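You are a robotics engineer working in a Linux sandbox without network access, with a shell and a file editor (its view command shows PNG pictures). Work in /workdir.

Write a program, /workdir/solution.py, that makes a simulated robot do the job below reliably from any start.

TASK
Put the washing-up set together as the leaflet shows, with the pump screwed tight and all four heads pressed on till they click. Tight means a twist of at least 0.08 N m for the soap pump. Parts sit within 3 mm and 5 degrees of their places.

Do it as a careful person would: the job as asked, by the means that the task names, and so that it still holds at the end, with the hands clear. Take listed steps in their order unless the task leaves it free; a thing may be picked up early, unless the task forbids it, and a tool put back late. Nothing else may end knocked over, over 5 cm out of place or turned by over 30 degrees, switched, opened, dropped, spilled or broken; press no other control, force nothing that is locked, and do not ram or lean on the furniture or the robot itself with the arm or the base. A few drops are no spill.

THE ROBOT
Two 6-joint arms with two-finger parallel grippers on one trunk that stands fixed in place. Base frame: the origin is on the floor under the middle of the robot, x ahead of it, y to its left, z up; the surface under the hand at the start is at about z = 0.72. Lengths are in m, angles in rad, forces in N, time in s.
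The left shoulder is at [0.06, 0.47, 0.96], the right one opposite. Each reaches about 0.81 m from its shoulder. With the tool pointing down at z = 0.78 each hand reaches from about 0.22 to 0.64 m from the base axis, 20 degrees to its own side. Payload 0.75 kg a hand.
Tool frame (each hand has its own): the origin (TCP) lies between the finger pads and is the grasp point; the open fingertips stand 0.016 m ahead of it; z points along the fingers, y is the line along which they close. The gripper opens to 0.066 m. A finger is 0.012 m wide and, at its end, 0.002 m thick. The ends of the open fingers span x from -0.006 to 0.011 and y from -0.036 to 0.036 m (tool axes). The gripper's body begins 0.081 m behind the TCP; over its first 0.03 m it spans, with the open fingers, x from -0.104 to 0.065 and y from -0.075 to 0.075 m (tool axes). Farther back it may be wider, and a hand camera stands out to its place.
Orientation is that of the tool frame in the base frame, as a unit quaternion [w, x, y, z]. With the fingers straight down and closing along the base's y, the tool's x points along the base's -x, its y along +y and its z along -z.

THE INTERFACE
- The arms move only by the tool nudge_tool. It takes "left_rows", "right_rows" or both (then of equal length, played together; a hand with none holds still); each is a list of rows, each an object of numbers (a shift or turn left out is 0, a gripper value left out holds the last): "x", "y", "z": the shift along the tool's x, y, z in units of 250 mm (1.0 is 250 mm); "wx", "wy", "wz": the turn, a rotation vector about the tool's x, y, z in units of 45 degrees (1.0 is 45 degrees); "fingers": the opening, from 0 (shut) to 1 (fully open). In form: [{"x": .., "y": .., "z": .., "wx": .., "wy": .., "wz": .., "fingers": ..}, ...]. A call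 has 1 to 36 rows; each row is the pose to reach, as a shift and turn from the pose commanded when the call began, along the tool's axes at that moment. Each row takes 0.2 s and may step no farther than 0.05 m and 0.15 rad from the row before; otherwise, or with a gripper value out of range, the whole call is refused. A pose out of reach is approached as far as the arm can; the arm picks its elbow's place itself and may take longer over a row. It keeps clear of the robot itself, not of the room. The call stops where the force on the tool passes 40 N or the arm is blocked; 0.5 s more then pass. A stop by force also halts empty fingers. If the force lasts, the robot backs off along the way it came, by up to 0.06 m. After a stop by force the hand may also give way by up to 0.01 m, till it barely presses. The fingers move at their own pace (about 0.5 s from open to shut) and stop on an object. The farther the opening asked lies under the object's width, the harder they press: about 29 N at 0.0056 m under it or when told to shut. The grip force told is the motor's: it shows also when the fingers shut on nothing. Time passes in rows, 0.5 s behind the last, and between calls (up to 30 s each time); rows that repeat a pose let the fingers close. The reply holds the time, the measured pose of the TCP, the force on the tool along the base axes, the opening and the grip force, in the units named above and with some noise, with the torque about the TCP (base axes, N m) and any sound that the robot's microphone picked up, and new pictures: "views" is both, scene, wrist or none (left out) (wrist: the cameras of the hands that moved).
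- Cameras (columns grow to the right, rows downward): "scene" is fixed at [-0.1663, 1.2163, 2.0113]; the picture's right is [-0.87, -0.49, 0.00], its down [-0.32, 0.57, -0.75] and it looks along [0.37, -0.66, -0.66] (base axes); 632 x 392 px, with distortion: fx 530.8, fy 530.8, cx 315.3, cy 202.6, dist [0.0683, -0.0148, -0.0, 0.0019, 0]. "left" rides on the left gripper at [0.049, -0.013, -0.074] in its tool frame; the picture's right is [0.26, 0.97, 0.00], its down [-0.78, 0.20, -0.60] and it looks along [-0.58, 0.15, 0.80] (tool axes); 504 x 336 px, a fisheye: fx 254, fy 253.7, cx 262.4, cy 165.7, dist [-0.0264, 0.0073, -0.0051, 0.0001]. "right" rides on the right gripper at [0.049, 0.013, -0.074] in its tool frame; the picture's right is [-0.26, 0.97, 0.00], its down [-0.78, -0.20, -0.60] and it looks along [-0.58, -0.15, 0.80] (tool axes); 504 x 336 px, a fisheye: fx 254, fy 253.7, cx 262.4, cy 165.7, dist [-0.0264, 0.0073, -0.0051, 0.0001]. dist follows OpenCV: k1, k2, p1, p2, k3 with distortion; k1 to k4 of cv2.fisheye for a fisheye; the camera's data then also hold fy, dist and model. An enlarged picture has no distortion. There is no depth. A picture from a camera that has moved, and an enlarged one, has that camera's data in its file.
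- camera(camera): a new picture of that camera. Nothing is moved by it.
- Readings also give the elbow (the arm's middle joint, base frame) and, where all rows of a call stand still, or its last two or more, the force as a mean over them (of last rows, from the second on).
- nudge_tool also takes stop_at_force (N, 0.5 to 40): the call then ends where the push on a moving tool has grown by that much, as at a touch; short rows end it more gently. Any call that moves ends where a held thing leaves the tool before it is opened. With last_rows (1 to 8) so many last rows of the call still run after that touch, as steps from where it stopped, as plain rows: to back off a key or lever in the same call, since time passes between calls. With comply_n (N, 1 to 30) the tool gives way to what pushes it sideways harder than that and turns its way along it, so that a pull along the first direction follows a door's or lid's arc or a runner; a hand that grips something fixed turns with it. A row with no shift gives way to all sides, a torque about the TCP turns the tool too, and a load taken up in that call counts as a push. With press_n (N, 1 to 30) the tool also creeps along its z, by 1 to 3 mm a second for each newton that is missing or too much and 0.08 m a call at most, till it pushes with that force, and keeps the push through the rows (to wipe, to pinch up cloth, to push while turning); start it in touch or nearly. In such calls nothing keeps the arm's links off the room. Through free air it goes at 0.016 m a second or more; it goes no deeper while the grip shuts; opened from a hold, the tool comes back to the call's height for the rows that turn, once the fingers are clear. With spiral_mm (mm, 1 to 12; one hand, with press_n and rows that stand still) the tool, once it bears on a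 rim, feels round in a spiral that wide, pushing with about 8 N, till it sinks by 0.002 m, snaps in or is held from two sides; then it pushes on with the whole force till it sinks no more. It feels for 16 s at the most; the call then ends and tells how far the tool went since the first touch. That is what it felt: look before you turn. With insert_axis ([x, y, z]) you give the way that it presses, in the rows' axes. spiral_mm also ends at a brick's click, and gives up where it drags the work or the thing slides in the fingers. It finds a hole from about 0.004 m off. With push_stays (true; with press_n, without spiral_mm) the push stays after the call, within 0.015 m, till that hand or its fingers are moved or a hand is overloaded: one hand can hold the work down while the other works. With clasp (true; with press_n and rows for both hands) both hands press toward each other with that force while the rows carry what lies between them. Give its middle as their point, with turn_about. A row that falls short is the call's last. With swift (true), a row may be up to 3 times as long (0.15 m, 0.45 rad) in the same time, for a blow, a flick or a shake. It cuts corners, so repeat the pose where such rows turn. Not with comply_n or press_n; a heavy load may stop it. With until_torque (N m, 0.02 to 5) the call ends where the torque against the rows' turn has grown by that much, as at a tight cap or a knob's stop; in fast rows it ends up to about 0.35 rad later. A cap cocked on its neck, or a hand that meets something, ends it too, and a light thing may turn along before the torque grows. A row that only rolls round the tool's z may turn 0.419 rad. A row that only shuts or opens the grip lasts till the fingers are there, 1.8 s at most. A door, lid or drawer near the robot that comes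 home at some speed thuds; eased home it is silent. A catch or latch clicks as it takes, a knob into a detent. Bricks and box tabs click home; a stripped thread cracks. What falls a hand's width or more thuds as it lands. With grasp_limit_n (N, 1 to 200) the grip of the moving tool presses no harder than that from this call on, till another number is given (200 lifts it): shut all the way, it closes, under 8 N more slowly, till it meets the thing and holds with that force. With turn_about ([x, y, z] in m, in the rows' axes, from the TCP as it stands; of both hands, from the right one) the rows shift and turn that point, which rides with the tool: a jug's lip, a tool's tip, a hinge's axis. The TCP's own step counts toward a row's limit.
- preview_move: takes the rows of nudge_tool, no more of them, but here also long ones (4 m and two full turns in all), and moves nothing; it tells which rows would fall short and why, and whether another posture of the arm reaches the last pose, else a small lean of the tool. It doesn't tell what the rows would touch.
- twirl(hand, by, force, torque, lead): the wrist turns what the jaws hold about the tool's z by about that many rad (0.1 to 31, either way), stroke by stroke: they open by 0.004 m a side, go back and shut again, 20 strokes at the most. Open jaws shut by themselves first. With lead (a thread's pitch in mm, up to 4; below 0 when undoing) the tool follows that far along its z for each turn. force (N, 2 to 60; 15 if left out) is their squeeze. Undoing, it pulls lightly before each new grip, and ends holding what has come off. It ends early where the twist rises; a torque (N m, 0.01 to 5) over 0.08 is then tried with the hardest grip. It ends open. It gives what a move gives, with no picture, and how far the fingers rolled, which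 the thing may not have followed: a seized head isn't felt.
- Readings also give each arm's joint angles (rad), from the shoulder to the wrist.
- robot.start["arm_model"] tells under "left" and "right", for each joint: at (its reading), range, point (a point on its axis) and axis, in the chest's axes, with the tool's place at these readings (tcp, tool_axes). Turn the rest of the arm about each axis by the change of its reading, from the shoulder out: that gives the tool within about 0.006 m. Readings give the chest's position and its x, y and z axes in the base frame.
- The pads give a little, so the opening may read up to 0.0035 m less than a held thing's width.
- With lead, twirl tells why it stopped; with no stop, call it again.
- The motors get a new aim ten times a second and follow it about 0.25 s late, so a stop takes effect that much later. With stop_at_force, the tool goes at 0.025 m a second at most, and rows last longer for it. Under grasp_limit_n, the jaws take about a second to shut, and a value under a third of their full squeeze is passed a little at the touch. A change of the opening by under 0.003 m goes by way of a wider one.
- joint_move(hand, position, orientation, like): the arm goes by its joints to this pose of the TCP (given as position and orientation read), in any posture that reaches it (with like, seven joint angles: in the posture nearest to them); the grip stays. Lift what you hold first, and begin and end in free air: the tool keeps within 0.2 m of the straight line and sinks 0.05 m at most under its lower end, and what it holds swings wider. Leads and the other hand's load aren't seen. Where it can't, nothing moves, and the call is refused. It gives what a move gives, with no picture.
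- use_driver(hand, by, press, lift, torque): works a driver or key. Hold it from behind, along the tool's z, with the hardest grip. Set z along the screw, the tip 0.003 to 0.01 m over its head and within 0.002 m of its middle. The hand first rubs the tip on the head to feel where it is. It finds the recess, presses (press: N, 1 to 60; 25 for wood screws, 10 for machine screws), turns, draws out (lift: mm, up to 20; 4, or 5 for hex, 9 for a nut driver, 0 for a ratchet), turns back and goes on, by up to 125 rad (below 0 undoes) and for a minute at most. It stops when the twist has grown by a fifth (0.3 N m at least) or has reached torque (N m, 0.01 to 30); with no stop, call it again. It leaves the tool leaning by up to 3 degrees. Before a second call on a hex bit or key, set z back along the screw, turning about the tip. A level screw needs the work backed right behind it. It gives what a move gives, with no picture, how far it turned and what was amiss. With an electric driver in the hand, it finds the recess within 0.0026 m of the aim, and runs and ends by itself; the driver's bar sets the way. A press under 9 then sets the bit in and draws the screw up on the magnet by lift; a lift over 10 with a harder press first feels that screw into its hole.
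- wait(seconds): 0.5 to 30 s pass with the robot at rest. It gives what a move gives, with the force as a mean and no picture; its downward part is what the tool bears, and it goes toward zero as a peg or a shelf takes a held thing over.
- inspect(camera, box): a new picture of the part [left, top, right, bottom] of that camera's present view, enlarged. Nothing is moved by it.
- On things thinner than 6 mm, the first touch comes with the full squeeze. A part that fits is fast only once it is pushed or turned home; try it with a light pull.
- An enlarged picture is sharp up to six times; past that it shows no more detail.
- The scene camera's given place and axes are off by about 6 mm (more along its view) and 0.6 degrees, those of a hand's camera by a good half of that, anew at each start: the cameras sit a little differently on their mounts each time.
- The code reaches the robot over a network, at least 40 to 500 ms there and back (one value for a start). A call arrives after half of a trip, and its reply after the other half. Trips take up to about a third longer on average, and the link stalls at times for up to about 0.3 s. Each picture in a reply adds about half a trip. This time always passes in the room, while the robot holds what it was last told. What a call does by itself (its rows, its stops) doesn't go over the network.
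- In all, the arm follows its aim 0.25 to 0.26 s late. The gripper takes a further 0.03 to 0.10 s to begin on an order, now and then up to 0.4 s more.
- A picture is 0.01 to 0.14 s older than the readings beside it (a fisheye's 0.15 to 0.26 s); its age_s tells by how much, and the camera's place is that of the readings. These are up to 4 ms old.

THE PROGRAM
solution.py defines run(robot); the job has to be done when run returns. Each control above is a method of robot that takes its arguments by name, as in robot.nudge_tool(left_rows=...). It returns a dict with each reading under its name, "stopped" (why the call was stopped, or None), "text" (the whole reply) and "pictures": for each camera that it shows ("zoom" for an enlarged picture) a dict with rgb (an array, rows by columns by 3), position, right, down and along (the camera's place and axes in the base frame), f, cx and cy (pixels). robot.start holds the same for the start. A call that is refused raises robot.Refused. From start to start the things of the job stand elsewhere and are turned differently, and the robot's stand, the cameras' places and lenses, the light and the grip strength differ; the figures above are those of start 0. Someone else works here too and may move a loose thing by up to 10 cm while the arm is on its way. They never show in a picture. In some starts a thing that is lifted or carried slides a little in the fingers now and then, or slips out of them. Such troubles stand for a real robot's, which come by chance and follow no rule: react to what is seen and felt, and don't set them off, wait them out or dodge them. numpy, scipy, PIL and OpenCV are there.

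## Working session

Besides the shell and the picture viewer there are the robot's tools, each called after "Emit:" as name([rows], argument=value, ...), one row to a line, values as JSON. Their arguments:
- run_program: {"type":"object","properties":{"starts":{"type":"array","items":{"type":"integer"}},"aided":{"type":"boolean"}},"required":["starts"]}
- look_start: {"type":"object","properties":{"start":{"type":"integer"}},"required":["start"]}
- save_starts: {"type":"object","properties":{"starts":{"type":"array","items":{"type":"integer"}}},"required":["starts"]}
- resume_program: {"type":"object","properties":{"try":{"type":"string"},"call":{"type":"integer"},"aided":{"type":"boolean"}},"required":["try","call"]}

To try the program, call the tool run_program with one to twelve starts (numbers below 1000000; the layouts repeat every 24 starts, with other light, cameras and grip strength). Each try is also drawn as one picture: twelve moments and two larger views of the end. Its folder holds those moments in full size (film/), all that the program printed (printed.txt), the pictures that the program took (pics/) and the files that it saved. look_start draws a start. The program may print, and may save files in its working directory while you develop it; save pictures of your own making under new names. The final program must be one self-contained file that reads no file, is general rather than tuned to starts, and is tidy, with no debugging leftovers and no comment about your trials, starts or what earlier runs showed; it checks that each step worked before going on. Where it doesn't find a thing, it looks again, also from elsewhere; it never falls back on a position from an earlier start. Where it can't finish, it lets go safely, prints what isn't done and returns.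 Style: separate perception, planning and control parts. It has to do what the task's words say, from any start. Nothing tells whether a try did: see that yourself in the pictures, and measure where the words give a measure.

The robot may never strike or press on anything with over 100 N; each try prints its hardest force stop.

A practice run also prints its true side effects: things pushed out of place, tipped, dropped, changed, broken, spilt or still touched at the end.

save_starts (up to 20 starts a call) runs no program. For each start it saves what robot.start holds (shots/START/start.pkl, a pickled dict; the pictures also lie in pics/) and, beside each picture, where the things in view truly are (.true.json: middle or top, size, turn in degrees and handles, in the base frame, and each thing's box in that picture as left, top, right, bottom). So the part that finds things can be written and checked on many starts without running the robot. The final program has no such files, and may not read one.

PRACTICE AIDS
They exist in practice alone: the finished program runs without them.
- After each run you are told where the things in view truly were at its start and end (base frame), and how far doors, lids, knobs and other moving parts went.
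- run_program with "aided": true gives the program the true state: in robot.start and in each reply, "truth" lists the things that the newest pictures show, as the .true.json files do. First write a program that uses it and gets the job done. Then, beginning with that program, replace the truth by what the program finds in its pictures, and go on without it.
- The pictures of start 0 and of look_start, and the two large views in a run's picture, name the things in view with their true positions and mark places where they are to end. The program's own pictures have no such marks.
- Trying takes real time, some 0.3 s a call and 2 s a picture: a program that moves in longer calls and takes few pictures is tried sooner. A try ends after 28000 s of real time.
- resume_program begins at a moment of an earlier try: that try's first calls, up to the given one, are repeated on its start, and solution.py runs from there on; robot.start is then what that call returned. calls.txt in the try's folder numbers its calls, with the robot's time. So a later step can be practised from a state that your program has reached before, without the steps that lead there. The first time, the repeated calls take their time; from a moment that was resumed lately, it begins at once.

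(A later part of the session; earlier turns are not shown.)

```bash
cd /workdir && cat src/o_job.py src/n_fitting.py
```

```text
# ======================================================================================
# Control: the job
# ======================================================================================

class Job:
    """Works through the leaflet."""

    DETOUR = 2.0
    CENTRED = 1.7 * MM, 3 * DEG         # a part in a roomy seat that is farther off its place is set right
    NEAR = 2.6 * MM, 4 * DEG            # the same in a snug seat
    ASTRAY = 9 * MM, 25 * DEG           # a part that is farther off is not in its seat at all

    def __init__(self, robot):
        self.world = World(robot.start)
        self.eyes, self.motion = Eyes(robot, self.world), Motion(robot, self.world)
        self.scout = Scout(self.world, self.eyes, self.motion)
        self.hands = Hands(self.world, self.eyes, self.motion)
        self.fitter = Fitter(self.world, self.eyes, self.motion, self.scout, self.hands)
        self.screwer = Screwer(self.world, self.eyes, self.motion, self.hands)
        self.to_do = list(LEAFLET)

    def work(self):
        for part in self.attempt(self.scout.take_stock, tries=3):
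            with suppress(Trouble):
                self.attempt(self.scout.locate, part, tries=1)
        self.attempt(self.bring_stand_near)
        for seat in LEAFLET:
            self.complete(seat)
            self.to_do.remove(seat)
            if seat.part in (PUMP_HEAD, BLOCKS["pink"]) or not self.to_do:
                self.review()

    def complete(self, seat):
        self.attempt(self.fit, seat, tries=7, then=self.check_stand)
        if seat.joint == "screw":
            self.attempt(self.tighten, seat, then=self.check_stand)
            seat = next(below for below in LEAFLET if below.part is seat.on)
        if seat.joint == "loose":
            self.attempt(self.set_right, seat, then=self.check_stand)

    def review(self):
        """See to the parts in roomy seats, which later steps may have nudged."""
        for seat in LEAFLET:
            if seat.roomy and seat not in self.to_do:
                self.world.belief.loosen(seat.part.name, 0.2 * self.world.jump(seat.part))
                self.attempt(self.scout.check, seat)
                self.attempt(self.set_right, seat, then=self.check_stand)

    def attempt(self, action, *arguments, tries=5, then=None):
        """Do something; after each trouble get clear, do what is to be done then, and begin again."""
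        for count in range(tries):
            try:
                if count and then:
                    then()
                return action(*arguments)
            except Trouble as trouble:
                print(f"Trouble: {trouble}.")
                self.recover()
                if count == tries - 1:
                    raise

    def recover(self):
        """Get the hands into free air, with whatever they still hold."""
        world, hands = self.world, self.hands
        for side in sorted(hands.grasps, key=lambda s: s in world.held):
            part = world.held.get(side)
            with suppress(Trouble):
                if part and hands.grips(side):
                    points = apply(world.pose(part), part.spots[0])
                    sunk = (Relief(world).layers[Relief.cells(points)][:, 4] - points[:, 2]).max()
                    self.motion.relax(side)
                    self.motion.rise(side, max(sunk + 20 * MM, 0))
                else:
                    if part:
                        world.forget(part)
                    hands.let_go(side)

    def finish(self):
        """Put down what is still in a hand, and take the hands away."""
        for part in list(self.world.held.values()):
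            with suppress(Trouble):
                self.attempt(self.clear_away, part, [self.world.pose(STAND)], tries=1)
        for side in [*ARMS, *ARMS]:
            with suppress(Trouble):
                self.motion.park(side)
        if self.to_do:
            print("Not done: " + ", ".join(f"{seat.part.name} on {seat.on.name}" for seat in self.to_do) + ".")
        else:
            print("The washing-up set is put together.")

    def check_stand(self):
        """See that the stand is still there, and in reach."""
        self.motion.park(*sorted(ARMS, key=lambda side: side in self.world.held))
        if self.world.held:
            self.scout.locate(STAND)
        else:
            self.bring_stand_near()

    def bring_stand_near(self):
        """Slide the stand to where both arms can work on it."""
        world = self.world
        self.scout.locate(STAND)
        for _ in range(2):
            goal = plan_stand(world)
            if norm(goal - world.pose(STAND)[:2, 3]) < 20 * MM:
                return
            strays = [part for part in LOOSE if part not in world.riders(STAND)]
            for part in in_stands_way(world, goal, strays, 28 * MM):
                self.attempt(self.clear_away, part, stand_way(world, goal))
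            step = GraspPlanner(world, STAND, world.pose(STAND), 0, exact=False).drawing(stand_way(world, goal)[-1])
            if not step.side:
                return
            self.hands.slide_stand(step, goal)
            self.scout.locate(STAND)

    def clear_away(self, part, keep_clear):
        if not self.world.holder_of(part):
            self.scout.locate(part)
        self.move_aside(part, *self.plan_aside(part, keep_clear))

    def plan_aside(self, part, keep_clear):
        places = free_places(self.world, part, keep_clear)
        for grasps in (grasps_of, makeshift_grasps_of):
            planner = GraspPlanner(self.world, part, places, 30 * MM, False, grasps)
            step = planner.picking(may_pass=False)
            if step.side:
                break
        return planner, step

    def move_aside(self, part, planner, step):
        if not self.world.holder_of(part):
            if not step.side:
                raise Trouble(f"the {part.name} cannot be gripped where it lies")
            self.hands.pick(part, step, planner.LIFT)
        side = self.world.holder_of(part)
        step = planner.placing(side, self.hands.grasp_of(side))
        if not step.side:
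            raise Trouble(f"there is no place to put the {part.name}")
        self.fitter.set_down(step.side, step.at)

    def fetch(self, seat):
        """Take the part up; one that lies awkwardly is first put in a better spot."""
        world, part = self.world, seat.part
        for detours in range(3):
            self.scout.locate(part)
            step = GraspPlanner(world, part, world.seated_pose(seat), seat.hover).picking()
            if step.cost > self.DETOUR + 1.5 + 2 * detours:
                planner, aside = self.plan_aside(part, [world.pose(STAND)])
                if aside.cost + self.DETOUR <= step.cost:
                    self.move_aside(part, planner, aside)
                    continue
            return self.hands.pick(part, step, GraspPlanner.LIFT)
        raise Trouble(f"there is no good grip for the {part.name}")

    def fit(self, seat):
        """Get a part into its seat, from wherever it is by now."""
        world = self.world
        if not world.in_seat(seat):
            if not world.holder_of(seat.part):
                self.fetch(seat)
            step = self.make_ready(seat)
            self.fitter.insert(step.side, seat, step.at)
        self.verify(seat)

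    def make_ready(self, seat):
        """Plan how the held part goes in, and pass it to the other hand if that is better."""
        world, hands, side = self.world, self.hands, self.world.holder_of(seat.part)
        planner = GraspPlanner(world, seat.part, world.seated_pose(seat), seat.hover)
        step = Step()
        if self.eyes.look(side, seat.part)[0]:
            step = planner.placing(side, hands.grasp_of(side))
            passing = planner.passing(side, hands.grasp_of(side), step.cost)
            if passing.side:
                hands.hand_over(side, passing)
                step = planner.placing(passing.side, hands.grasp_of(passing.side))
        if not step.side:
            self.clear_away(seat.part, [world.pose(STAND)])
            raise Trouble(f"the {seat.part.name} could not be fitted as it was held")
        return step

    def verify(self, seat):
        """Make sure that a part is in its seat, from where the cameras are or else from new viewpoints."""
        world, focus = self.world, self.scout.joint_of(seat)
        seen = sum(self.eyes.look(side, seat.on, seat.part, focus=focus)[1] for side in ARMS)
        if seen < 2:
            seen = self.scout.check(seat)
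        astray = np.any(np.subtract(world.misfit(seat), (seat.proud * MM, 0)) > self.ASTRAY)
        if (astray or not seen) and seat.joint != "click":
            world.belief.attach(seat.part.name, None)
            raise Trouble(f"the {seat.part.name} is not in its place")

    def tighten(self, seat):
        if not self.world.in_seat(seat):
            self.fit(seat)
        step = self.screwer.plan()
        if not step.side:
            raise Trouble("the pump cannot be reached from above")
        self.screwer.screw(seat, step)
        self.scout.watch(step.side, seat)
        if self.world.misfit(seat)[0] > 4 * MM:
            raise Trouble("the pump is tight before it is all the way down")

    def set_right(self, seat):
        """Take hold of a part that sits askew in its seat, and centre it."""
        world = self.world
        if not world.in_seat(seat):
            self.fit(seat)
        for _ in range(5):
            if np.all(np.less(world.misfit(seat), self.CENTRED if seat.roomy else self.NEAR)):
                return
            step = GraspPlanner(world, seat.part, world.pose(seat.part), 0).picking(0, may_pass=False)
            if not step.side:
                break
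            self.hands.pick(seat.part, step, 0)
            self.fitter.adjust(step.side, seat)
            self.verify(seat)
        distance, angle = world.misfit(seat)
        print(f"The {seat.part.name} sits {distance / MM:.1f} mm and {angle / DEG:.1f} degrees from its place.")


def run(robot):
    job = Job(robot)
    try:
        job.work()
    except Trouble as trouble:
        print(f"Giving up: {trouble}.")
    finally:
        job.finish()


class Fitter:
    """Lowers held parts into their seats, feeling by the arm's lag whether they catch."""

    FEELING = ((0, 0), (0, 0), (1, 0), (-1, 0), (0, 1), (0, -1))

    def __init__(self, world, eyes, motion, scout, hands):
        self.world, self.eyes, self.motion, self.scout, self.hands = world, eyes, motion, scout, hands

    def track(self, side, goal, end=0.0):
        part = self.world.held[side]
        hold = self.hands.grasp_of(side).hold
        return Track(side, part.nearest_like(goal, self.world.pose(part)) @ hold, goal[:3, 2], apply(inverse(hold), UP * end))

    def set_down(self, side, at):
        """Put the held part on the table; by touch alone if it is not clear how it sits in the fingers."""
        part = self.world.held[side]
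        height = 30 * MM if self.eyes.look(side, part)[0] else 80 * MM
        self.motion.travel({side: shift(z=height) @ at @ self.hands.grasp_of(side).hold})
        step = 10 * MM if self.eyes.look(side, part)[0] else 4 * MM
        track = replace(self.track(side, at), axis=UP)
        if self.motion.advance(track, 5 * MM, step):
            self.motion.advance(track, -40 * MM, 3 * MM)
        self.hands.let_go(side)

    def insert(self, side, seat, at):
        """Bring the held part over its seat and put it in."""
        self.motion.park(OTHER[side])
        self.motion.travel({side: shift(z=seat.hover) @ at @ self.hands.grasp_of(side).hold})
        self._sight(side, seat)
        clicks = self.motion.clicks
        for ledge in seat.ledges:
            self._pass_ledge(side, seat, ledge)
        if seat.joint == "click":
            self._press(side, seat, clicks)
        else:
            self._bed(side, seat)

    def adjust(self, side, seat):
        """Centre a part that has been gripped in its seat."""
        self.motion.line(side, self.track(side, self.world.seated_pose(seat)).at(2 * MM))
        self._sight(side, seat)
        self._bed(side, seat)

    def _sight(self, side, seat):
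        """Let the other hand's camera measure the held part against its seat, and stay there to watch."""
        world = self.world
        self.hands.check_hold(side)
        for part in (seat.on, seat.part):
            world.belief.loosen(part.name, 0.1 * world.jump(part))
        home = self.track(side, world.seated_pose(seat)).home
        seen = self.scout.watch(OTHER[side], seat, [home, home @ shift(z=-self.hands.grasps[side].back)])
        if seen.min() < 1:
            raise Trouble(f"the {(seat.on, seat.part)[seen.argmin()].name} is not seen where it should be")

    def _look_again(self, side, seat):
        self.hands.check_hold(side)
        self.eyes.look(OTHER[side], seat.on, seat.part, focus=self.scout.joint_of(seat))

    def _pass_ledge(self, side, seat, ledge):
        motion = self.motion
        for offset in self.FEELING:
            goal = self.world.seated_pose(seat) @ shift(*np.multiply(offset, seat.play * MM))
            track = self.track(side, goal, (seat.ledges[0] - ledge) * MM)
            motion.advance(track, (ledge + 5) * MM, 12 * MM)
            motion.centre(track, (ledge + 3) * MM, (0.6 + 0.3 * seat.play) * MM)
            if motion.advance(track, (ledge - 4) * MM, 3 * MM) or motion.height(track) < (ledge - 2.5) * MM:
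                return
            motion.relax(side)
            motion.rise(side, 10 * MM)
            self._look_again(side, seat)
        raise Trouble(f"the {seat.part.name} does not go in")

    def _bed(self, side, seat):
        """Lower a part that has entered its seat the rest of the way, centre it there and let go."""
        world, motion, rest = self.world, self.motion, seat.proud * MM
        end = COLLAR_EDGE if seat.joint == "screw" else 0.0
        motion.advance(self.track(side, world.seated_pose(seat), end), rest + 8 * MM, 12 * MM)
        self._look_again(side, seat)
        track = self.track(side, world.seated_pose(seat), end)
        if seat.play > 1:
            motion.centre(track, rest + 5 * MM, 0.7 * MM)
        motion.advance(track, rest + 0.3 * MM, 3 * MM)
        if motion.height(track) > rest + 3.5 * MM:
            raise Trouble(f"the {seat.part.name} does not go all the way down")
        world.settle(seat, rest)
        self.hands.let_go(side)

    def _press(self, side, seat, clicks):
        """Push harder and harder till a click is heard."""
        world, motion, arm, servo = self.world, self.motion, ARMS[side], self.motion.servos[side]
        track = self.track(side, world.seated_pose(seat))
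        motion.advance(track, 0, 3 * MM)
        for force in (4, 8, 12, 16, 20, 24):
            if motion.clicks == clicks:
                servo.push = arm.jacobian(world.joints[side], track.point).T @ (-force * track.axis) / arm.STIFFNESS
                motion.play({side: [servo.wanted] * 2})
        motion.relax(side)
        if motion.clicks == clicks:
            raise Trouble(f"the {seat.part.name} does not click")
        world.settle(seat)
        self.hands.let_go(side)


class Screwer:
    """Screws the pump on by its collar, from straight above, in strokes of the wrist."""

    GRASP = Grasp(shift(z=COLLAR_EDGE + 21.5 * MM) @ pose(rot_y(np.pi)), 31 * MM, 50 * MM, 0, True)
    LEAD = 3 * MM / (2 * np.pi)
    FIRST_ROLL, STROKE = -2.6, 5.3
    SNUG, TIGHT = 0.08, 0.19            # N m beyond the wrist's own friction
    SQUEEZES = (20, 20, 20, 22, 25, 29, 29, 29)

    def __init__(self, world, eyes, motion, hands):
        self.world, self.eyes, self.motion, self.hands = world, eyes, motion, hands

    def plan(self):
        return GraspPlanner(self.world, PUMP, self.world.pose(PUMP), 0, grasps=lambda _: [self.GRASP]).picking(0, False)

    def screw(self, seat, step):
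        world, side = self.world, step.side
        self.hands.reach_as_planned(PUMP, step)
        for squeeze in self.SQUEEZES:
            self._wind_back(side)
            turned, tight = self._stroke(side, squeeze)
            self.motion.relax(side)
            self.motion.grip(side, self.GRASP.opening)
            height = (world.pose(PUMP) - world.seated_pose(seat))[2, 3] - self.LEAD * turned
            world.belief.loosen(DISPENSER.name, spread((1.5, 1.5, 0), (0, 0, 6)))
            world.settle(seat, max(height, 0))
            if tight:
                return self.hands.let_go(side)
        raise Trouble("the pump does not get tight")

    def _joints(self, side, height, roll):
        """The joints with the tool so much higher, and the wrist at this angle."""
        joints = self.world.joints_for(side, shift(z=height) @ self.world.tool(side))
        return np.r_[joints[:5], roll * ARMS[side].sign]

    def _wind_back(self, side):
        world, motion = self.world, self.motion
        motion.rise(side, 10 * MM)
        motion.swing(side, self._joints(side, 0, self.FIRST_ROLL - 0.12))
        motion.learn(side)
        if not all(self.eyes.look(side, DISPENSER, PUMP)):
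            raise Trouble("the pump is not on the dispenser")
        tool = world.tool(side)
        home = pose(rot_between(tool[:3, 2], -UP) @ tool[:3, :3], (world.pose(PUMP) @ self.GRASP.hold)[:3, 3])
        track = Track(side, home, UP, PINCH_POINT * UP)
        motion.centre(track, 4 * MM, 1 * MM, 3)
        motion.advance(track, 0.5 * MM, 5 * MM)
        motion.relax(side)

    def _stroke(self, side, squeeze):
        """Grip and turn as far as the wrist goes, slowly once the pump is snug; tells how far, and if it is tight."""
        motion = self.motion
        first, last = (self._joints(side, -self.LEAD * turn, self.FIRST_ROLL + turn) for turn in (0, self.STROKE))
        motion.swing(side, first)
        idle, start = motion.reply[f"{side}_moment"][2], self.world.tool(side)
        motion.grip(side, 0, 6, grasp_limit_n=squeeze)
        if not self.hands.grips(side):
            raise Trouble("the fingers did not get hold of the pump")
        turned = twist = drift = 0.0
        while turned < self.STROKE and twist < self.TIGHT and drift < 4.5 * MM:
            turned = min(turned + (0.08 if twist > self.SNUG or turned < 0.2 else 0.32), self.STROKE)
            motion.swing(side, first + (last - first) * turned / self.STROKE)
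            twist = motion.reply[f"{side}_moment"][2] - idle
            drift = norm(motion.miss(side, start, PINCH_POINT * UP)[:2])
        return turned, twist >= self.TIGHT
```

```bash
cd /workdir && cat src/l_scout.py src/m_hands.py src/h_finding.py
```

```text
# ======================================================================================
# Control: looking, grasping and fitting
# ======================================================================================

class Scout:
    """Moves the cameras about, to find things and to measure where they are."""

    CALIBRATION_VIEWS = ((0, 15, 0, 0.3), (40, 45, 0, 0.26), (0, 20, 75, 0.24),       # heading, pitch, roll, distance
                         (0, 55, 0, 0.25), (0, 20, -75, 0.24), (-40, 45, 0, 0.26))

    def __init__(self, world, eyes, motion):
        self.world, self.eyes, self.motion = world, eyes, motion

    def take_stock(self):
        """Find the stand, learn the arms' errors from it, and then find all the rest."""
        world, views = self.world, self.survey()
        at, score = max((Finder(world, [view for view in views if view.side == side]).find(STAND, most_views=1)
                         for side in ARMS), key=lambda found: found[1])
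        if score < Finder.LIKELY:
            raise Trouble("the stand was not found")
        world.put(STAND, pose(rot_z(yaw_of(at)), (*at[:2, 3], TABLE)), spread((25, 25, 0.1), (0.02, 0.02, 5)))
        self.motion.park(*ARMS)
        for side in ARMS:
            self._calibrate(side)
        for view in views:
            self.eyes.revise(view)
        finder, doubtful = Finder(world, views), []
        for board in (WALNUT, BEECH):
            world.put(board, finder.find_board(board)[0], spread(3, 1))
        for part in LOOSE:
            at, score = finder.find(part)
            if score > Finder.POSSIBLE:
                world.put(part, at, spread(4, 4))
            if score < Finder.LIKELY:
                doubtful.append(part)
        return doubtful

    def survey(self):
        views = []
        for goals in zip(survey_poses(self.world, "left"), survey_poses(self.world, "right")[::-1]):
            self.motion.travel(dict(zip(ARMS, goals)), FULL_OPENING)
            views += [self.eyes.shoot(side, Eyes.WIDE) for side in ARMS]
        return views

    def _calibrate(self, side):
        world, seen = self.world, 0
        for k, (heading, pitch, roll, distance) in enumerate(self.CALIBRATION_VIEWS):
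            points = apply(world.pose(STAND), STAND.spots[0][::20])
            wanted = sight_line(heading_from(side, points.mean(axis=0)) + heading * DEG, pitch * DEG)
            tool = plan_view(world, Relief(world, lowest=CRUISING - 25 * MM), side, points, [], distance,
                             lambda sights, rolls: -3 * angle_between(sights, wanted) - np.abs(rolls - roll * DEG))
            if self._go(side, tool):
                if k < 2:
                    self.eyes.look_at_fingers(side)
                seen += self.eyes.look(side, STAND)[0]
        self.motion.park(side)
        if seen < 3:
            raise Trouble(f"the {side} camera does not make out the stand")

    def circle(self, side, points, distance, pitch, ignoring, other_tools=()):
        """Move a camera to see the points from one direction after another."""
        world, target, earlier = self.world, points.mean(axis=0), []
        outward = heading_from(side, target)
        first = np.sign(wrap(outward - heading_from(side, world.tool(side)[:3, 3]))) or 1
        blockers = world.shapes(ignoring) + ARMS[OTHER[side]].hand_shapes(world.tool(OTHER[side]), world.openings[OTHER[side]])
        for turn in (50, -50, 0, 90):
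            wanted = sight_line(outward + first * turn * DEG, pitch)

            def liking(sights, rolls):
                apart = sum(np.minimum(angle_between(sights, sight), 1.1) for sight in earlier)
                return apart - 0.8 * angle_between(sights, wanted) - 0.1 * np.abs(rolls)

            tool = plan_view(world, Relief(world), side, points, blockers, distance, liking, other_tools)
            if self._go(side, tool):
                earlier.append(target - world.belief.pose(ARMS[side].camera)[:3, 3])
                yield

    def _go(self, side, tool):
        """Bring a camera to a viewpoint, if there is one and a way to it."""
        if tool is None:
            return False
        try:
            self.motion.travel({side: tool}, FULL_OPENING)
        except NoWay:
            return False
        return True

    def free_side(self, place):
        """The empty hand that is nearest to a place; an idle other hand gets out of its way."""
        side = min(set(ARMS) - set(self.world.held), key=lambda s: norm((place - ARMS[s].shoulder)[:2]))
        if not self.world.held:
            self.motion.park(OTHER[side])
        return side

    def locate(self, part):
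        """Measure from close by how a part lies on the table; search for it if it is not where it was."""
        world = self.world
        if part in world.known and self._measure(part):
            return
        for search in (self._search_nearby, self._search_everywhere):
            world.known.discard(part)
            at, score = search(part)
            if score > Finder.POSSIBLE:
                world.put(part, at, spread(4, 4))
                if self._measure(part):
                    return
        world.known.discard(part)
        raise Trouble(f"the {part.name} was not found")

    def _measure(self, part):
        world, eyes = self.world, self.eyes
        points, side = apply(world.pose(part), part.spots[0][::16]), self.free_side(world.middle(part))
        stops = self.circle(side, points, 0.14 + 1.3 * part.shape.radius, 35 * DEG, [part])
        views = [eyes.shoot(side, eyes.box_around(side, points, 30 * MM)) for _ in itertools.islice(stops, 2)]
        at, score = Finder(world, views).find(part, apply(world.pose(part), part.mark), 40 * MM)
        if score < Finder.POSSIBLE:
            return False
        if part is STAND:
            world.put(STAND, pose(rot_z(yaw_of(at)), (*at[:2, 3], TABLE)), spread((4, 4, 0.1), (0.02, 0.02, 2)))
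        else:
            world.put(part, inverse(views[-1].pose) @ at, spread(1.5, 2), "picture")
            world.belief.attach(part.name, None)
        return eyes.track(views[-1], part) + score > 0.85

    def _search_nearby(self, part):
        world = self.world
        if part.name not in world.belief.nodes:
            return None, 0.0
        near = np.r_[world.middle(part)[:2], TABLE + 20 * MM]
        side, points = self.free_side(near), near + 0.08 * rot_z(np.arange(8) * np.pi / 4)[:, 0]
        views = [self.eyes.shoot(side, Eyes.WIDE) for _ in self.circle(side, points, 0.33, 25 * DEG, [part])]
        return Finder(world, views).find(part, near, 0.2)

    def _search_everywhere(self, part):
        if self.world.held:
            return None, 0.0
        self.motion.park(*ARMS)
        return Finder(self.world, self.survey()).find(part)

    def joint_of(self, seat):
        """Points on a part and on what it goes on, about where the two meet."""
        world = self.world
        mouth = apply(world.seated_pose(seat), UP * seat.ledges[0] * MM)
        points = np.vstack([apply(world.pose(part), part.spots[0][::8]) for part in (seat.on, seat.part)])
        return points[norm(points - mouth, axis=1) < 90 * MM]

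    def watch(self, side, seat, other_tools=()):
        """Measure a part against what it goes on, from two directions; tells how often each was seen."""
        points, seen = self.joint_of(seat), np.zeros(2, int)
        for _ in self.circle(side, points, 0.22, 55 * DEG, [seat.on, seat.part], other_tools):
            seen += self.eyes.look(side, seat.on, seat.part, focus=points)
            if seen.min() == 2:
                break
        return seen

    def check(self, seat):
        """Have a free hand look at a part in its seat; tells how often it was seen."""
        return self.watch(self.free_side(self.world.middle(seat.part)), seat)[1]


class Hands:
    """Takes hold of parts, passes them from hand to hand and lets go of them."""

    FULL_SQUEEZE = 200

    def __init__(self, world, eyes, motion):
        self.world, self.eyes, self.motion = world, eyes, motion
        self.grasps = {}

    def grasp_of(self, side):
        """The grasp as it is now."""
        return self.grasps[side].at(inverse(self.world.pose(self.world.held[side])) @ self.world.tool(side))

    def reach(self, side, part, grasp, run_up=0.0):
        """Bring the open fingers round a part, and make sure that it is still there."""
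        world, motion = self.world, self.motion

        def track():
            home = world.pose(part) @ grasp.hold
            return Track(side, home, -home[:3, 2], PINCH_POINT)

        motion.travel({side: track().at(grasp.back + run_up)}, grasp.opening)
        self._confirm(side, part)
        self.grasps[side] = grasp
        if not (motion.advance(track(), grasp.back - 14 * MM, 30 * MM) and self._enter(track(), grasp.back - 16 * MM)):
            raise Trouble(f"the fingers met something on their way to the {part.name}")
        world.belief.loosen(part.name, 0.1 * world.jump(part))
        self._confirm(side, part)
        motion.centre(track(), 0, 2.2 * MM, 3)

    def _enter(self, track, start):
        self.motion.centre(track, start, 2 * MM)
        return self.motion.advance(track, 0, 13 * MM) or self.motion.height(track) < 3 * MM

    def _confirm(self, side, part):
        if not self.eyes.look(side, part)[0]:
            raise Trouble(f"the {part.name} is not where it was")

    def close(self, side, part):
        """Shut the fingers; that centres the part between them and turns it square to them."""
        world, grasp = self.world, self.grasps[side]
        self.motion.grip(side, 0)
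        if not self.grips(side):
            raise Trouble(f"the fingers did not get hold of the {part.name}")
        at = inverse(world.tool(side)) @ world.pose(part)
        between = at @ grasp.hold @ shift(*PINCH_POINT)
        squared = pose(rot_between(between[:3, 1], (0, 1, 0)), between[:3, 3] * [1, 0, 1]) @ shift(*-between[:3, 3])
        world.put(part, squared @ at, spread(0.3, 0.3), ARMS[side].tool)
        world.held[side] = part
        world.belief.loosen(part.name, 0.1 * world.jump(part))

    def check_hold(self, side):
        """See how the part sits in the fingers, as it may have slid."""
        world, part = self.world, self.world.held[side]
        world.belief.loosen(part.name, 0.02 * world.jump(part))
        if not self.eyes.look(side, part)[0]:
            raise Trouble(f"the {part.name} is not seen in the hand")

    def grips(self, side):
        """Whether the fingers stand as far apart as their part is wide."""
        width = self.grasps[side].width
        return max(width - 8 * MM, 0.9 * MM) < self.world.openings[side] < width + 5 * MM

    def reach_as_planned(self, part, step):
        self.motion.park(OTHER[step.side])
        self.reach(step.side, part, step.grasp.at(inverse(self.world.pose(part)) @ step.at @ step.grasp.hold))

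    def pick(self, part, step, lift):
        world, side = self.world, step.side
        racked = part in DIVIDERS and world.pose(part)[2, 2] > 0.9 and part not in world.riders(HOLDER)
        self.reach_as_planned(part, step)
        self.close(side, part)
        if racked:
            self._unrack(side, part)
        self.motion.rise(side, lift)
        self.check_hold(side)

    def _unrack(self, side, part):
        """A divider that leans in its rails jams there and would take the board along: straighten it first."""
        world, motion = self.world, self.motion
        at, hold, board = world.pose(part), self.grasp_of(side).hold, world.pose(BEECH)
        for lean in (1.5, 0, 3):
            upright = pose(rot_between(at[:3, 2], UP + lean * DEG * board[:3, 0]) @ at[:3, :3], at[:3, 3])
            for height in (1, 6, 13, 22):
                motion.line(side, shift(z=height * MM) @ upright @ hold, 3 * MM)
                motion.learn(side)
            seen = self.eyes.look(side, BEECH, focus=at[:3, 3] + 0.07 * rot_z(np.arange(4) * np.pi / 2)[:, 0])[0]
            if seen and apply(world.pose(BEECH) @ inverse(board), at[:3, 3])[2] - at[2, 3] < 9 * MM:
                return
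            world.put(BEECH, board, spread((5, 5, 0.5), (0.2, 0.2, 2)))
        motion.line(side, at @ hold, 3 * MM)
        self.let_go(side)
        raise Trouble(f"the {part.name} sticks in its rails")

    def slide_stand(self, step, goal):
        """The stand is too heavy to lift, so it is drawn over the table by its middle socket."""
        world, motion, side = self.world, self.motion, step.side
        motion.park(OTHER[side])
        self.reach(side, STAND, step.grasp)
        motion.grip(side, 0)
        aim = shift(z=2 * MM) @ world.tool(side)
        for _ in range(8):
            way = goal - world.pose(STAND)[:2, 3]
            if norm(way) < 10 * MM or not self.grips(side):
                break
            before, aim = world.tool(side), shift(*unit(way) * min(norm(way), 0.06)) @ aim
            motion.line(side, aim, 6 * MM)
            gone = -motion.miss(side, before, PINCH_POINT)
            world.put(STAND, shift(*gone[:2]) @ world.pose(STAND), spread((4, 4, 0.3), (0.2, 0.2, 5)))
            self._confirm(side, STAND)
        self.let_go(side)

    def hand_over(self, giver, step):
        world, part = self.world, self.world.held[giver]
        self.motion.park(step.side)
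        self.motion.travel({giver: step.at @ self.grasp_of(giver).hold})
        self.check_hold(giver)
        self.reach(step.side, part, step.grasp, 30 * MM)
        self.close(step.side, part)
        del world.held[giver]
        self.let_go(giver, run_out=30 * MM)
        self.motion.park(giver)
        self.check_hold(step.side)

    def let_go(self, side, run_out=0.0):
        """Open the fingers a little and draw them off the part."""
        world, motion, grasp = self.world, self.motion, self.grasps[side]
        if side in world.held:
            part = world.held.pop(side)
            if world.belief.nodes[part.name].parent == ARMS[side].tool:
                world.belief.attach(part.name, None)
                world.belief.loosen(part.name, spread(1.5, 2))
        motion.relax(side)
        motion.grip(side, grasp.parting, grasp_limit_n=self.FULL_SQUEEZE)
        del self.grasps[side]
        motion.line(side, world.tool(side) @ shift(z=-grasp.back - run_out), 10 * MM)


def in_the_way(eye, target, radius, shapes):
    """Those shapes that may hide something within the radius of the target."""
    near = []
    for shape, at in shapes:
        middle = apply(at, shape.middle) - eye
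        along = np.clip(middle @ unit(target - eye), 0, norm(target - eye))
        if norm(middle - along * unit(target - eye)) < radius + shape.radius:
            near.append((shape, at))
    return near


class Finder:
    """Searches views for a part whose place is unknown: first by colour, then by shape."""

    CELL = 6 * MM
    SURE, LIKELY, POSSIBLE = 0.55, 0.42, 0.28
    FLAT = spread((3, 3, 1), (0.4, 0.4, 6)), 1.0
    LEANING = spread(3, 6), 0.9
    UNCALIBRATED = spread((8, 8, 4), (1, 1, 2)), 1.0

    def __init__(self, world, views):
        self.world, self.views = world, views

    def find(self, part, near=None, reach=0.15, most_views=4):
        """The best pose for the part and its score; the pose that it was last seen in takes part."""
        others, best = self.world.shapes([part, *self.world.riders(part)]), (None, 0.0)
        if part in self.world.known:
            sights = self._sights(part, self.world.middle(part), others)[:most_views]
            best = max(best, *self._fits(part, self.world.pose(part), sights), key=lambda found: found[1])
        for spot in self._spots(part, near, reach):
            sights = self._sights(part, spot, others)[:most_views]
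            for guess in self._guesses(part, spot, sights) if sights else ():
                best = max(best, *self._fits(part, guess, sights), key=lambda found: found[1])
            if best[1] > self.SURE:
                break
        self._free_memory()
        return best

    def _spots(self, part, near, reach, count=5):
        """Places at which the views agree on the part's colours, the best first."""
        world, grid = self.world, self._grid(self.CELL)
        heights = {round(apply(part.resting(rest, 0, UP), part.mark)[2] / 0.015) * 0.015 for rest in part.rests}
        grids = np.stack([grid + UP * (height + 4 * MM) for height in heights])
        covers = world.shapes([part, *world.riders(part), STAND, BEECH, WALNUT])
        points, _, colours = part.spots
        size = np.sqrt(points[np.isin(colours, list(part.telling_colours))].var(axis=0).mean())
        votes, voters = np.zeros((2,) + grids.shape[:-1], np.float32)
        for view in self.views:
            sigma = np.clip(0.6 * size * view.focal / (view.eye[2] - TABLE) / 3, 1, 12)
            mask = view.uncovered(view.hands) * (0.25 + 0.75 * view.uncovered(covers))
            likeness = np.max([view.likeness(colour) for colour in part.telling_colours], axis=0)
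            share, weight = blur(likeness * mask, sigma), blur(mask, sigma)
            found = sample(np.dstack([np.sqrt(share * weight), weight]), view.project(grids)[0], 3)
            votes, voters = votes + found[..., 0], voters + found[..., 1]
        evidence = votes / (voters + 0.5) * world.on_table(grid)
        if STAND in world.known and part is not STAND:
            evidence[:, np.all(np.abs(apply(inverse(world.pose(STAND)), grid)[..., :2]) < (0.103, 0.073), axis=-1)] *= 0.5
        for other in world.known & set(LOOSE) - {part, *world.riders(part), *world.held.values()}:
            evidence *= norm((grid - apply(world.pose(other), other.mark))[..., :2], axis=-1) > 0.55 * other.shape.radius
        if near is not None:
            evidence *= norm((grid - near)[..., :2], axis=-1) < reach
        for _ in range(count):
            best = np.unravel_index(evidence.argmax(), evidence.shape)
            if evidence[best] > 0.12:
                yield grids[best]
            evidence *= norm((grid - grids[best])[..., :2], axis=-1) > 1.5 * size + 12 * MM

    def _sights(self, part, spot, others):
        """The views that show a spot, the best first, each with what may be in its way."""
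        probes = spot + 0.7 * part.shape.radius * np.vstack([np.zeros(3), rot_z(np.arange(8) * np.pi / 4)[:, 0]])
        rated = []
        for view in self.views:
            if view.frames(probes).any():
                blockers = in_the_way(view.eye, spot, 1.5 * part.shape.radius, others)
                share = view.shows(probes, blockers).mean()
                if share > 0.3:
                    rated.append((share - norm(view.eye - spot), view, blockers))
        return [(view, blockers) for _, view, blockers in sorted(rated, key=lambda item: -item[0])]

    def _guesses(self, part, spot, sights, count=3):
        """The resting poses about a spot that suit the views best."""
        step = 1.2 * MM + 0.035 * part.shape.radius
        twists = np.zeros((121, 6))
        twists[:, :2] = np.mgrid[-5:6, -5:6].reshape(2, -1).T * step
        floor, rated = (self.world.floor if part in LOOSE else lambda _: TABLE), []
        for rarity, rest in enumerate(part.rests):
            fold = part.fold if rest[0] in (0, 180) else 1
            turns = int(np.clip(np.ceil(part.shape.radius * 5 / step), 24, 36)) // fold if fold else 1
            for yaw in np.arange(turns) * 2 * np.pi / turns / max(fold, 1):
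                at = part.resting(rest, yaw, spot, floor(spot))
                score = 0.6 * colour_agreement(sights[:3], part.shape, at, twists[:, :3])
                for view, blockers in sights[:3]:
                    outline = Outline(view, part.shape, at, blockers, 150)
                    if len(outline.index) > 5:
                        width = min((3, 6, 12), key=lambda w: abs(np.log(w / (step * outline.scale))))
                        score += outline.score(twists, width, 50) / len(sights[:3])
                rated.append((score.max() - 0.02 * rarity, moved(at, twists[score.argmax()])))
        rated.sort(key=lambda item: -item[0])
        chosen = []
        for score, at in rated:
            if score > 0.8 * rated[0][0] and all(norm(twist_between(at, other)[3:]) > 25 * DEG for other in chosen):
                chosen.append(at)
        return [shift(z=floor(apply(at, part.mark)) - floor(spot)) @ at for at in chosen[:count]]

    def _fits(self, part, guess, sights):
        """The guess fitted to the views, once lying flat and once free to lean, with scores."""
        views = [view for view, _ in sights]
        blockers = list({id(shape): (shape, at) for _, near in sights for shape, at in near}.values())
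        blockers += [(rider.shape, guess @ inverse(self.world.pose(part)) @ self.world.pose(rider))
                     for rider in self.world.riders(part)]
        about = carry_twist(apply(guess, part.mark), guess[:3, 3])
        for covariance, trust in (self.FLAT, self.LEANING) if part in LOOSE else (self.UNCALIBRATED,):
            fit = Matcher(views, part.shape, guess, about @ covariance @ about.T, blockers).fit()
            score = trust * fit.quality * (0.3 + 0.7 * np.sqrt(colour_agreement(sights, part.shape, fit.pose)[0]))
            yield fit.pose, score * self._plausibility(part, fit.pose)

    def _plausibility(self, part, at):
        """A loose part neither floats nor sinks in, and does not share its place with another."""
        world, middle = self.world, apply(at, part.shape.middle)
        if part not in LOOSE or any(norm(apply(world.seated_pose(seat), part.shape.middle) - middle) < 15 * MM
                                    for seat in LEAFLET if seat.part is part and seat.on in world.riders(STAND)):
            return 1.0
        alone = all(norm(world.middle(other) - middle) > 15 * MM for other in world.known & set(LOOSE) - {part})
        return alone / (1 + (world.gap(part, at) / 0.02) ** 2)

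    def find_board(self, board):
        """The boards lie square to the table and are redder than it."""
        grid = self._grid(self.CELL / 2) + UP * (TABLE + BOARD_THICKNESS)
        total = sum(sample(np.dstack([view.looks[..., 1].clip(-0.1, 0.05), np.ones_like(view.looks[..., 1])])
                           * view.uncovered(view.hands + self.world.shapes())[..., None], view.project(grid)[0], 3)
                    for view in self.views)
        size = np.ptp(board.shape.corners, axis=0)[1::-1]
        inner, edge, outer = (cv2.boxFilter(total, -1, tuple(((size + more) / self.CELL).astype(int) * 2 + 1),
                                            normalize=False) for more in (-0.03, 0, 0.03))
        inside, outside = (band[..., 0] / (band[..., 1] + 1) for band in (edge - inner, outer - edge))
        contrast = (inside - outside) * self.world.on_table(grid, 0.03) * ((edge - inner)[..., 1] > 1500)
        best = None, 0.0
        for _ in range(3):
            spot = grid[np.unravel_index(contrast.argmax(), contrast.shape)]
            contrast *= norm(grid - spot, axis=-1) > 0.1
            sights = self._sights(board, spot, [])[:5]
            best = max(best, *self._fits(board, shift(*spot[:2], TABLE), sights), key=lambda found: found[1])
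            self._free_memory()
        return best

    def _free_memory(self):
        for view in self.views:
            view.free_memory()

    @staticmethod
    def _grid(cell):
        return np.moveaxis(np.mgrid[0.15:0.95:cell, -0.7:0.7:cell, 0:1][..., 0], 0, -1)
```

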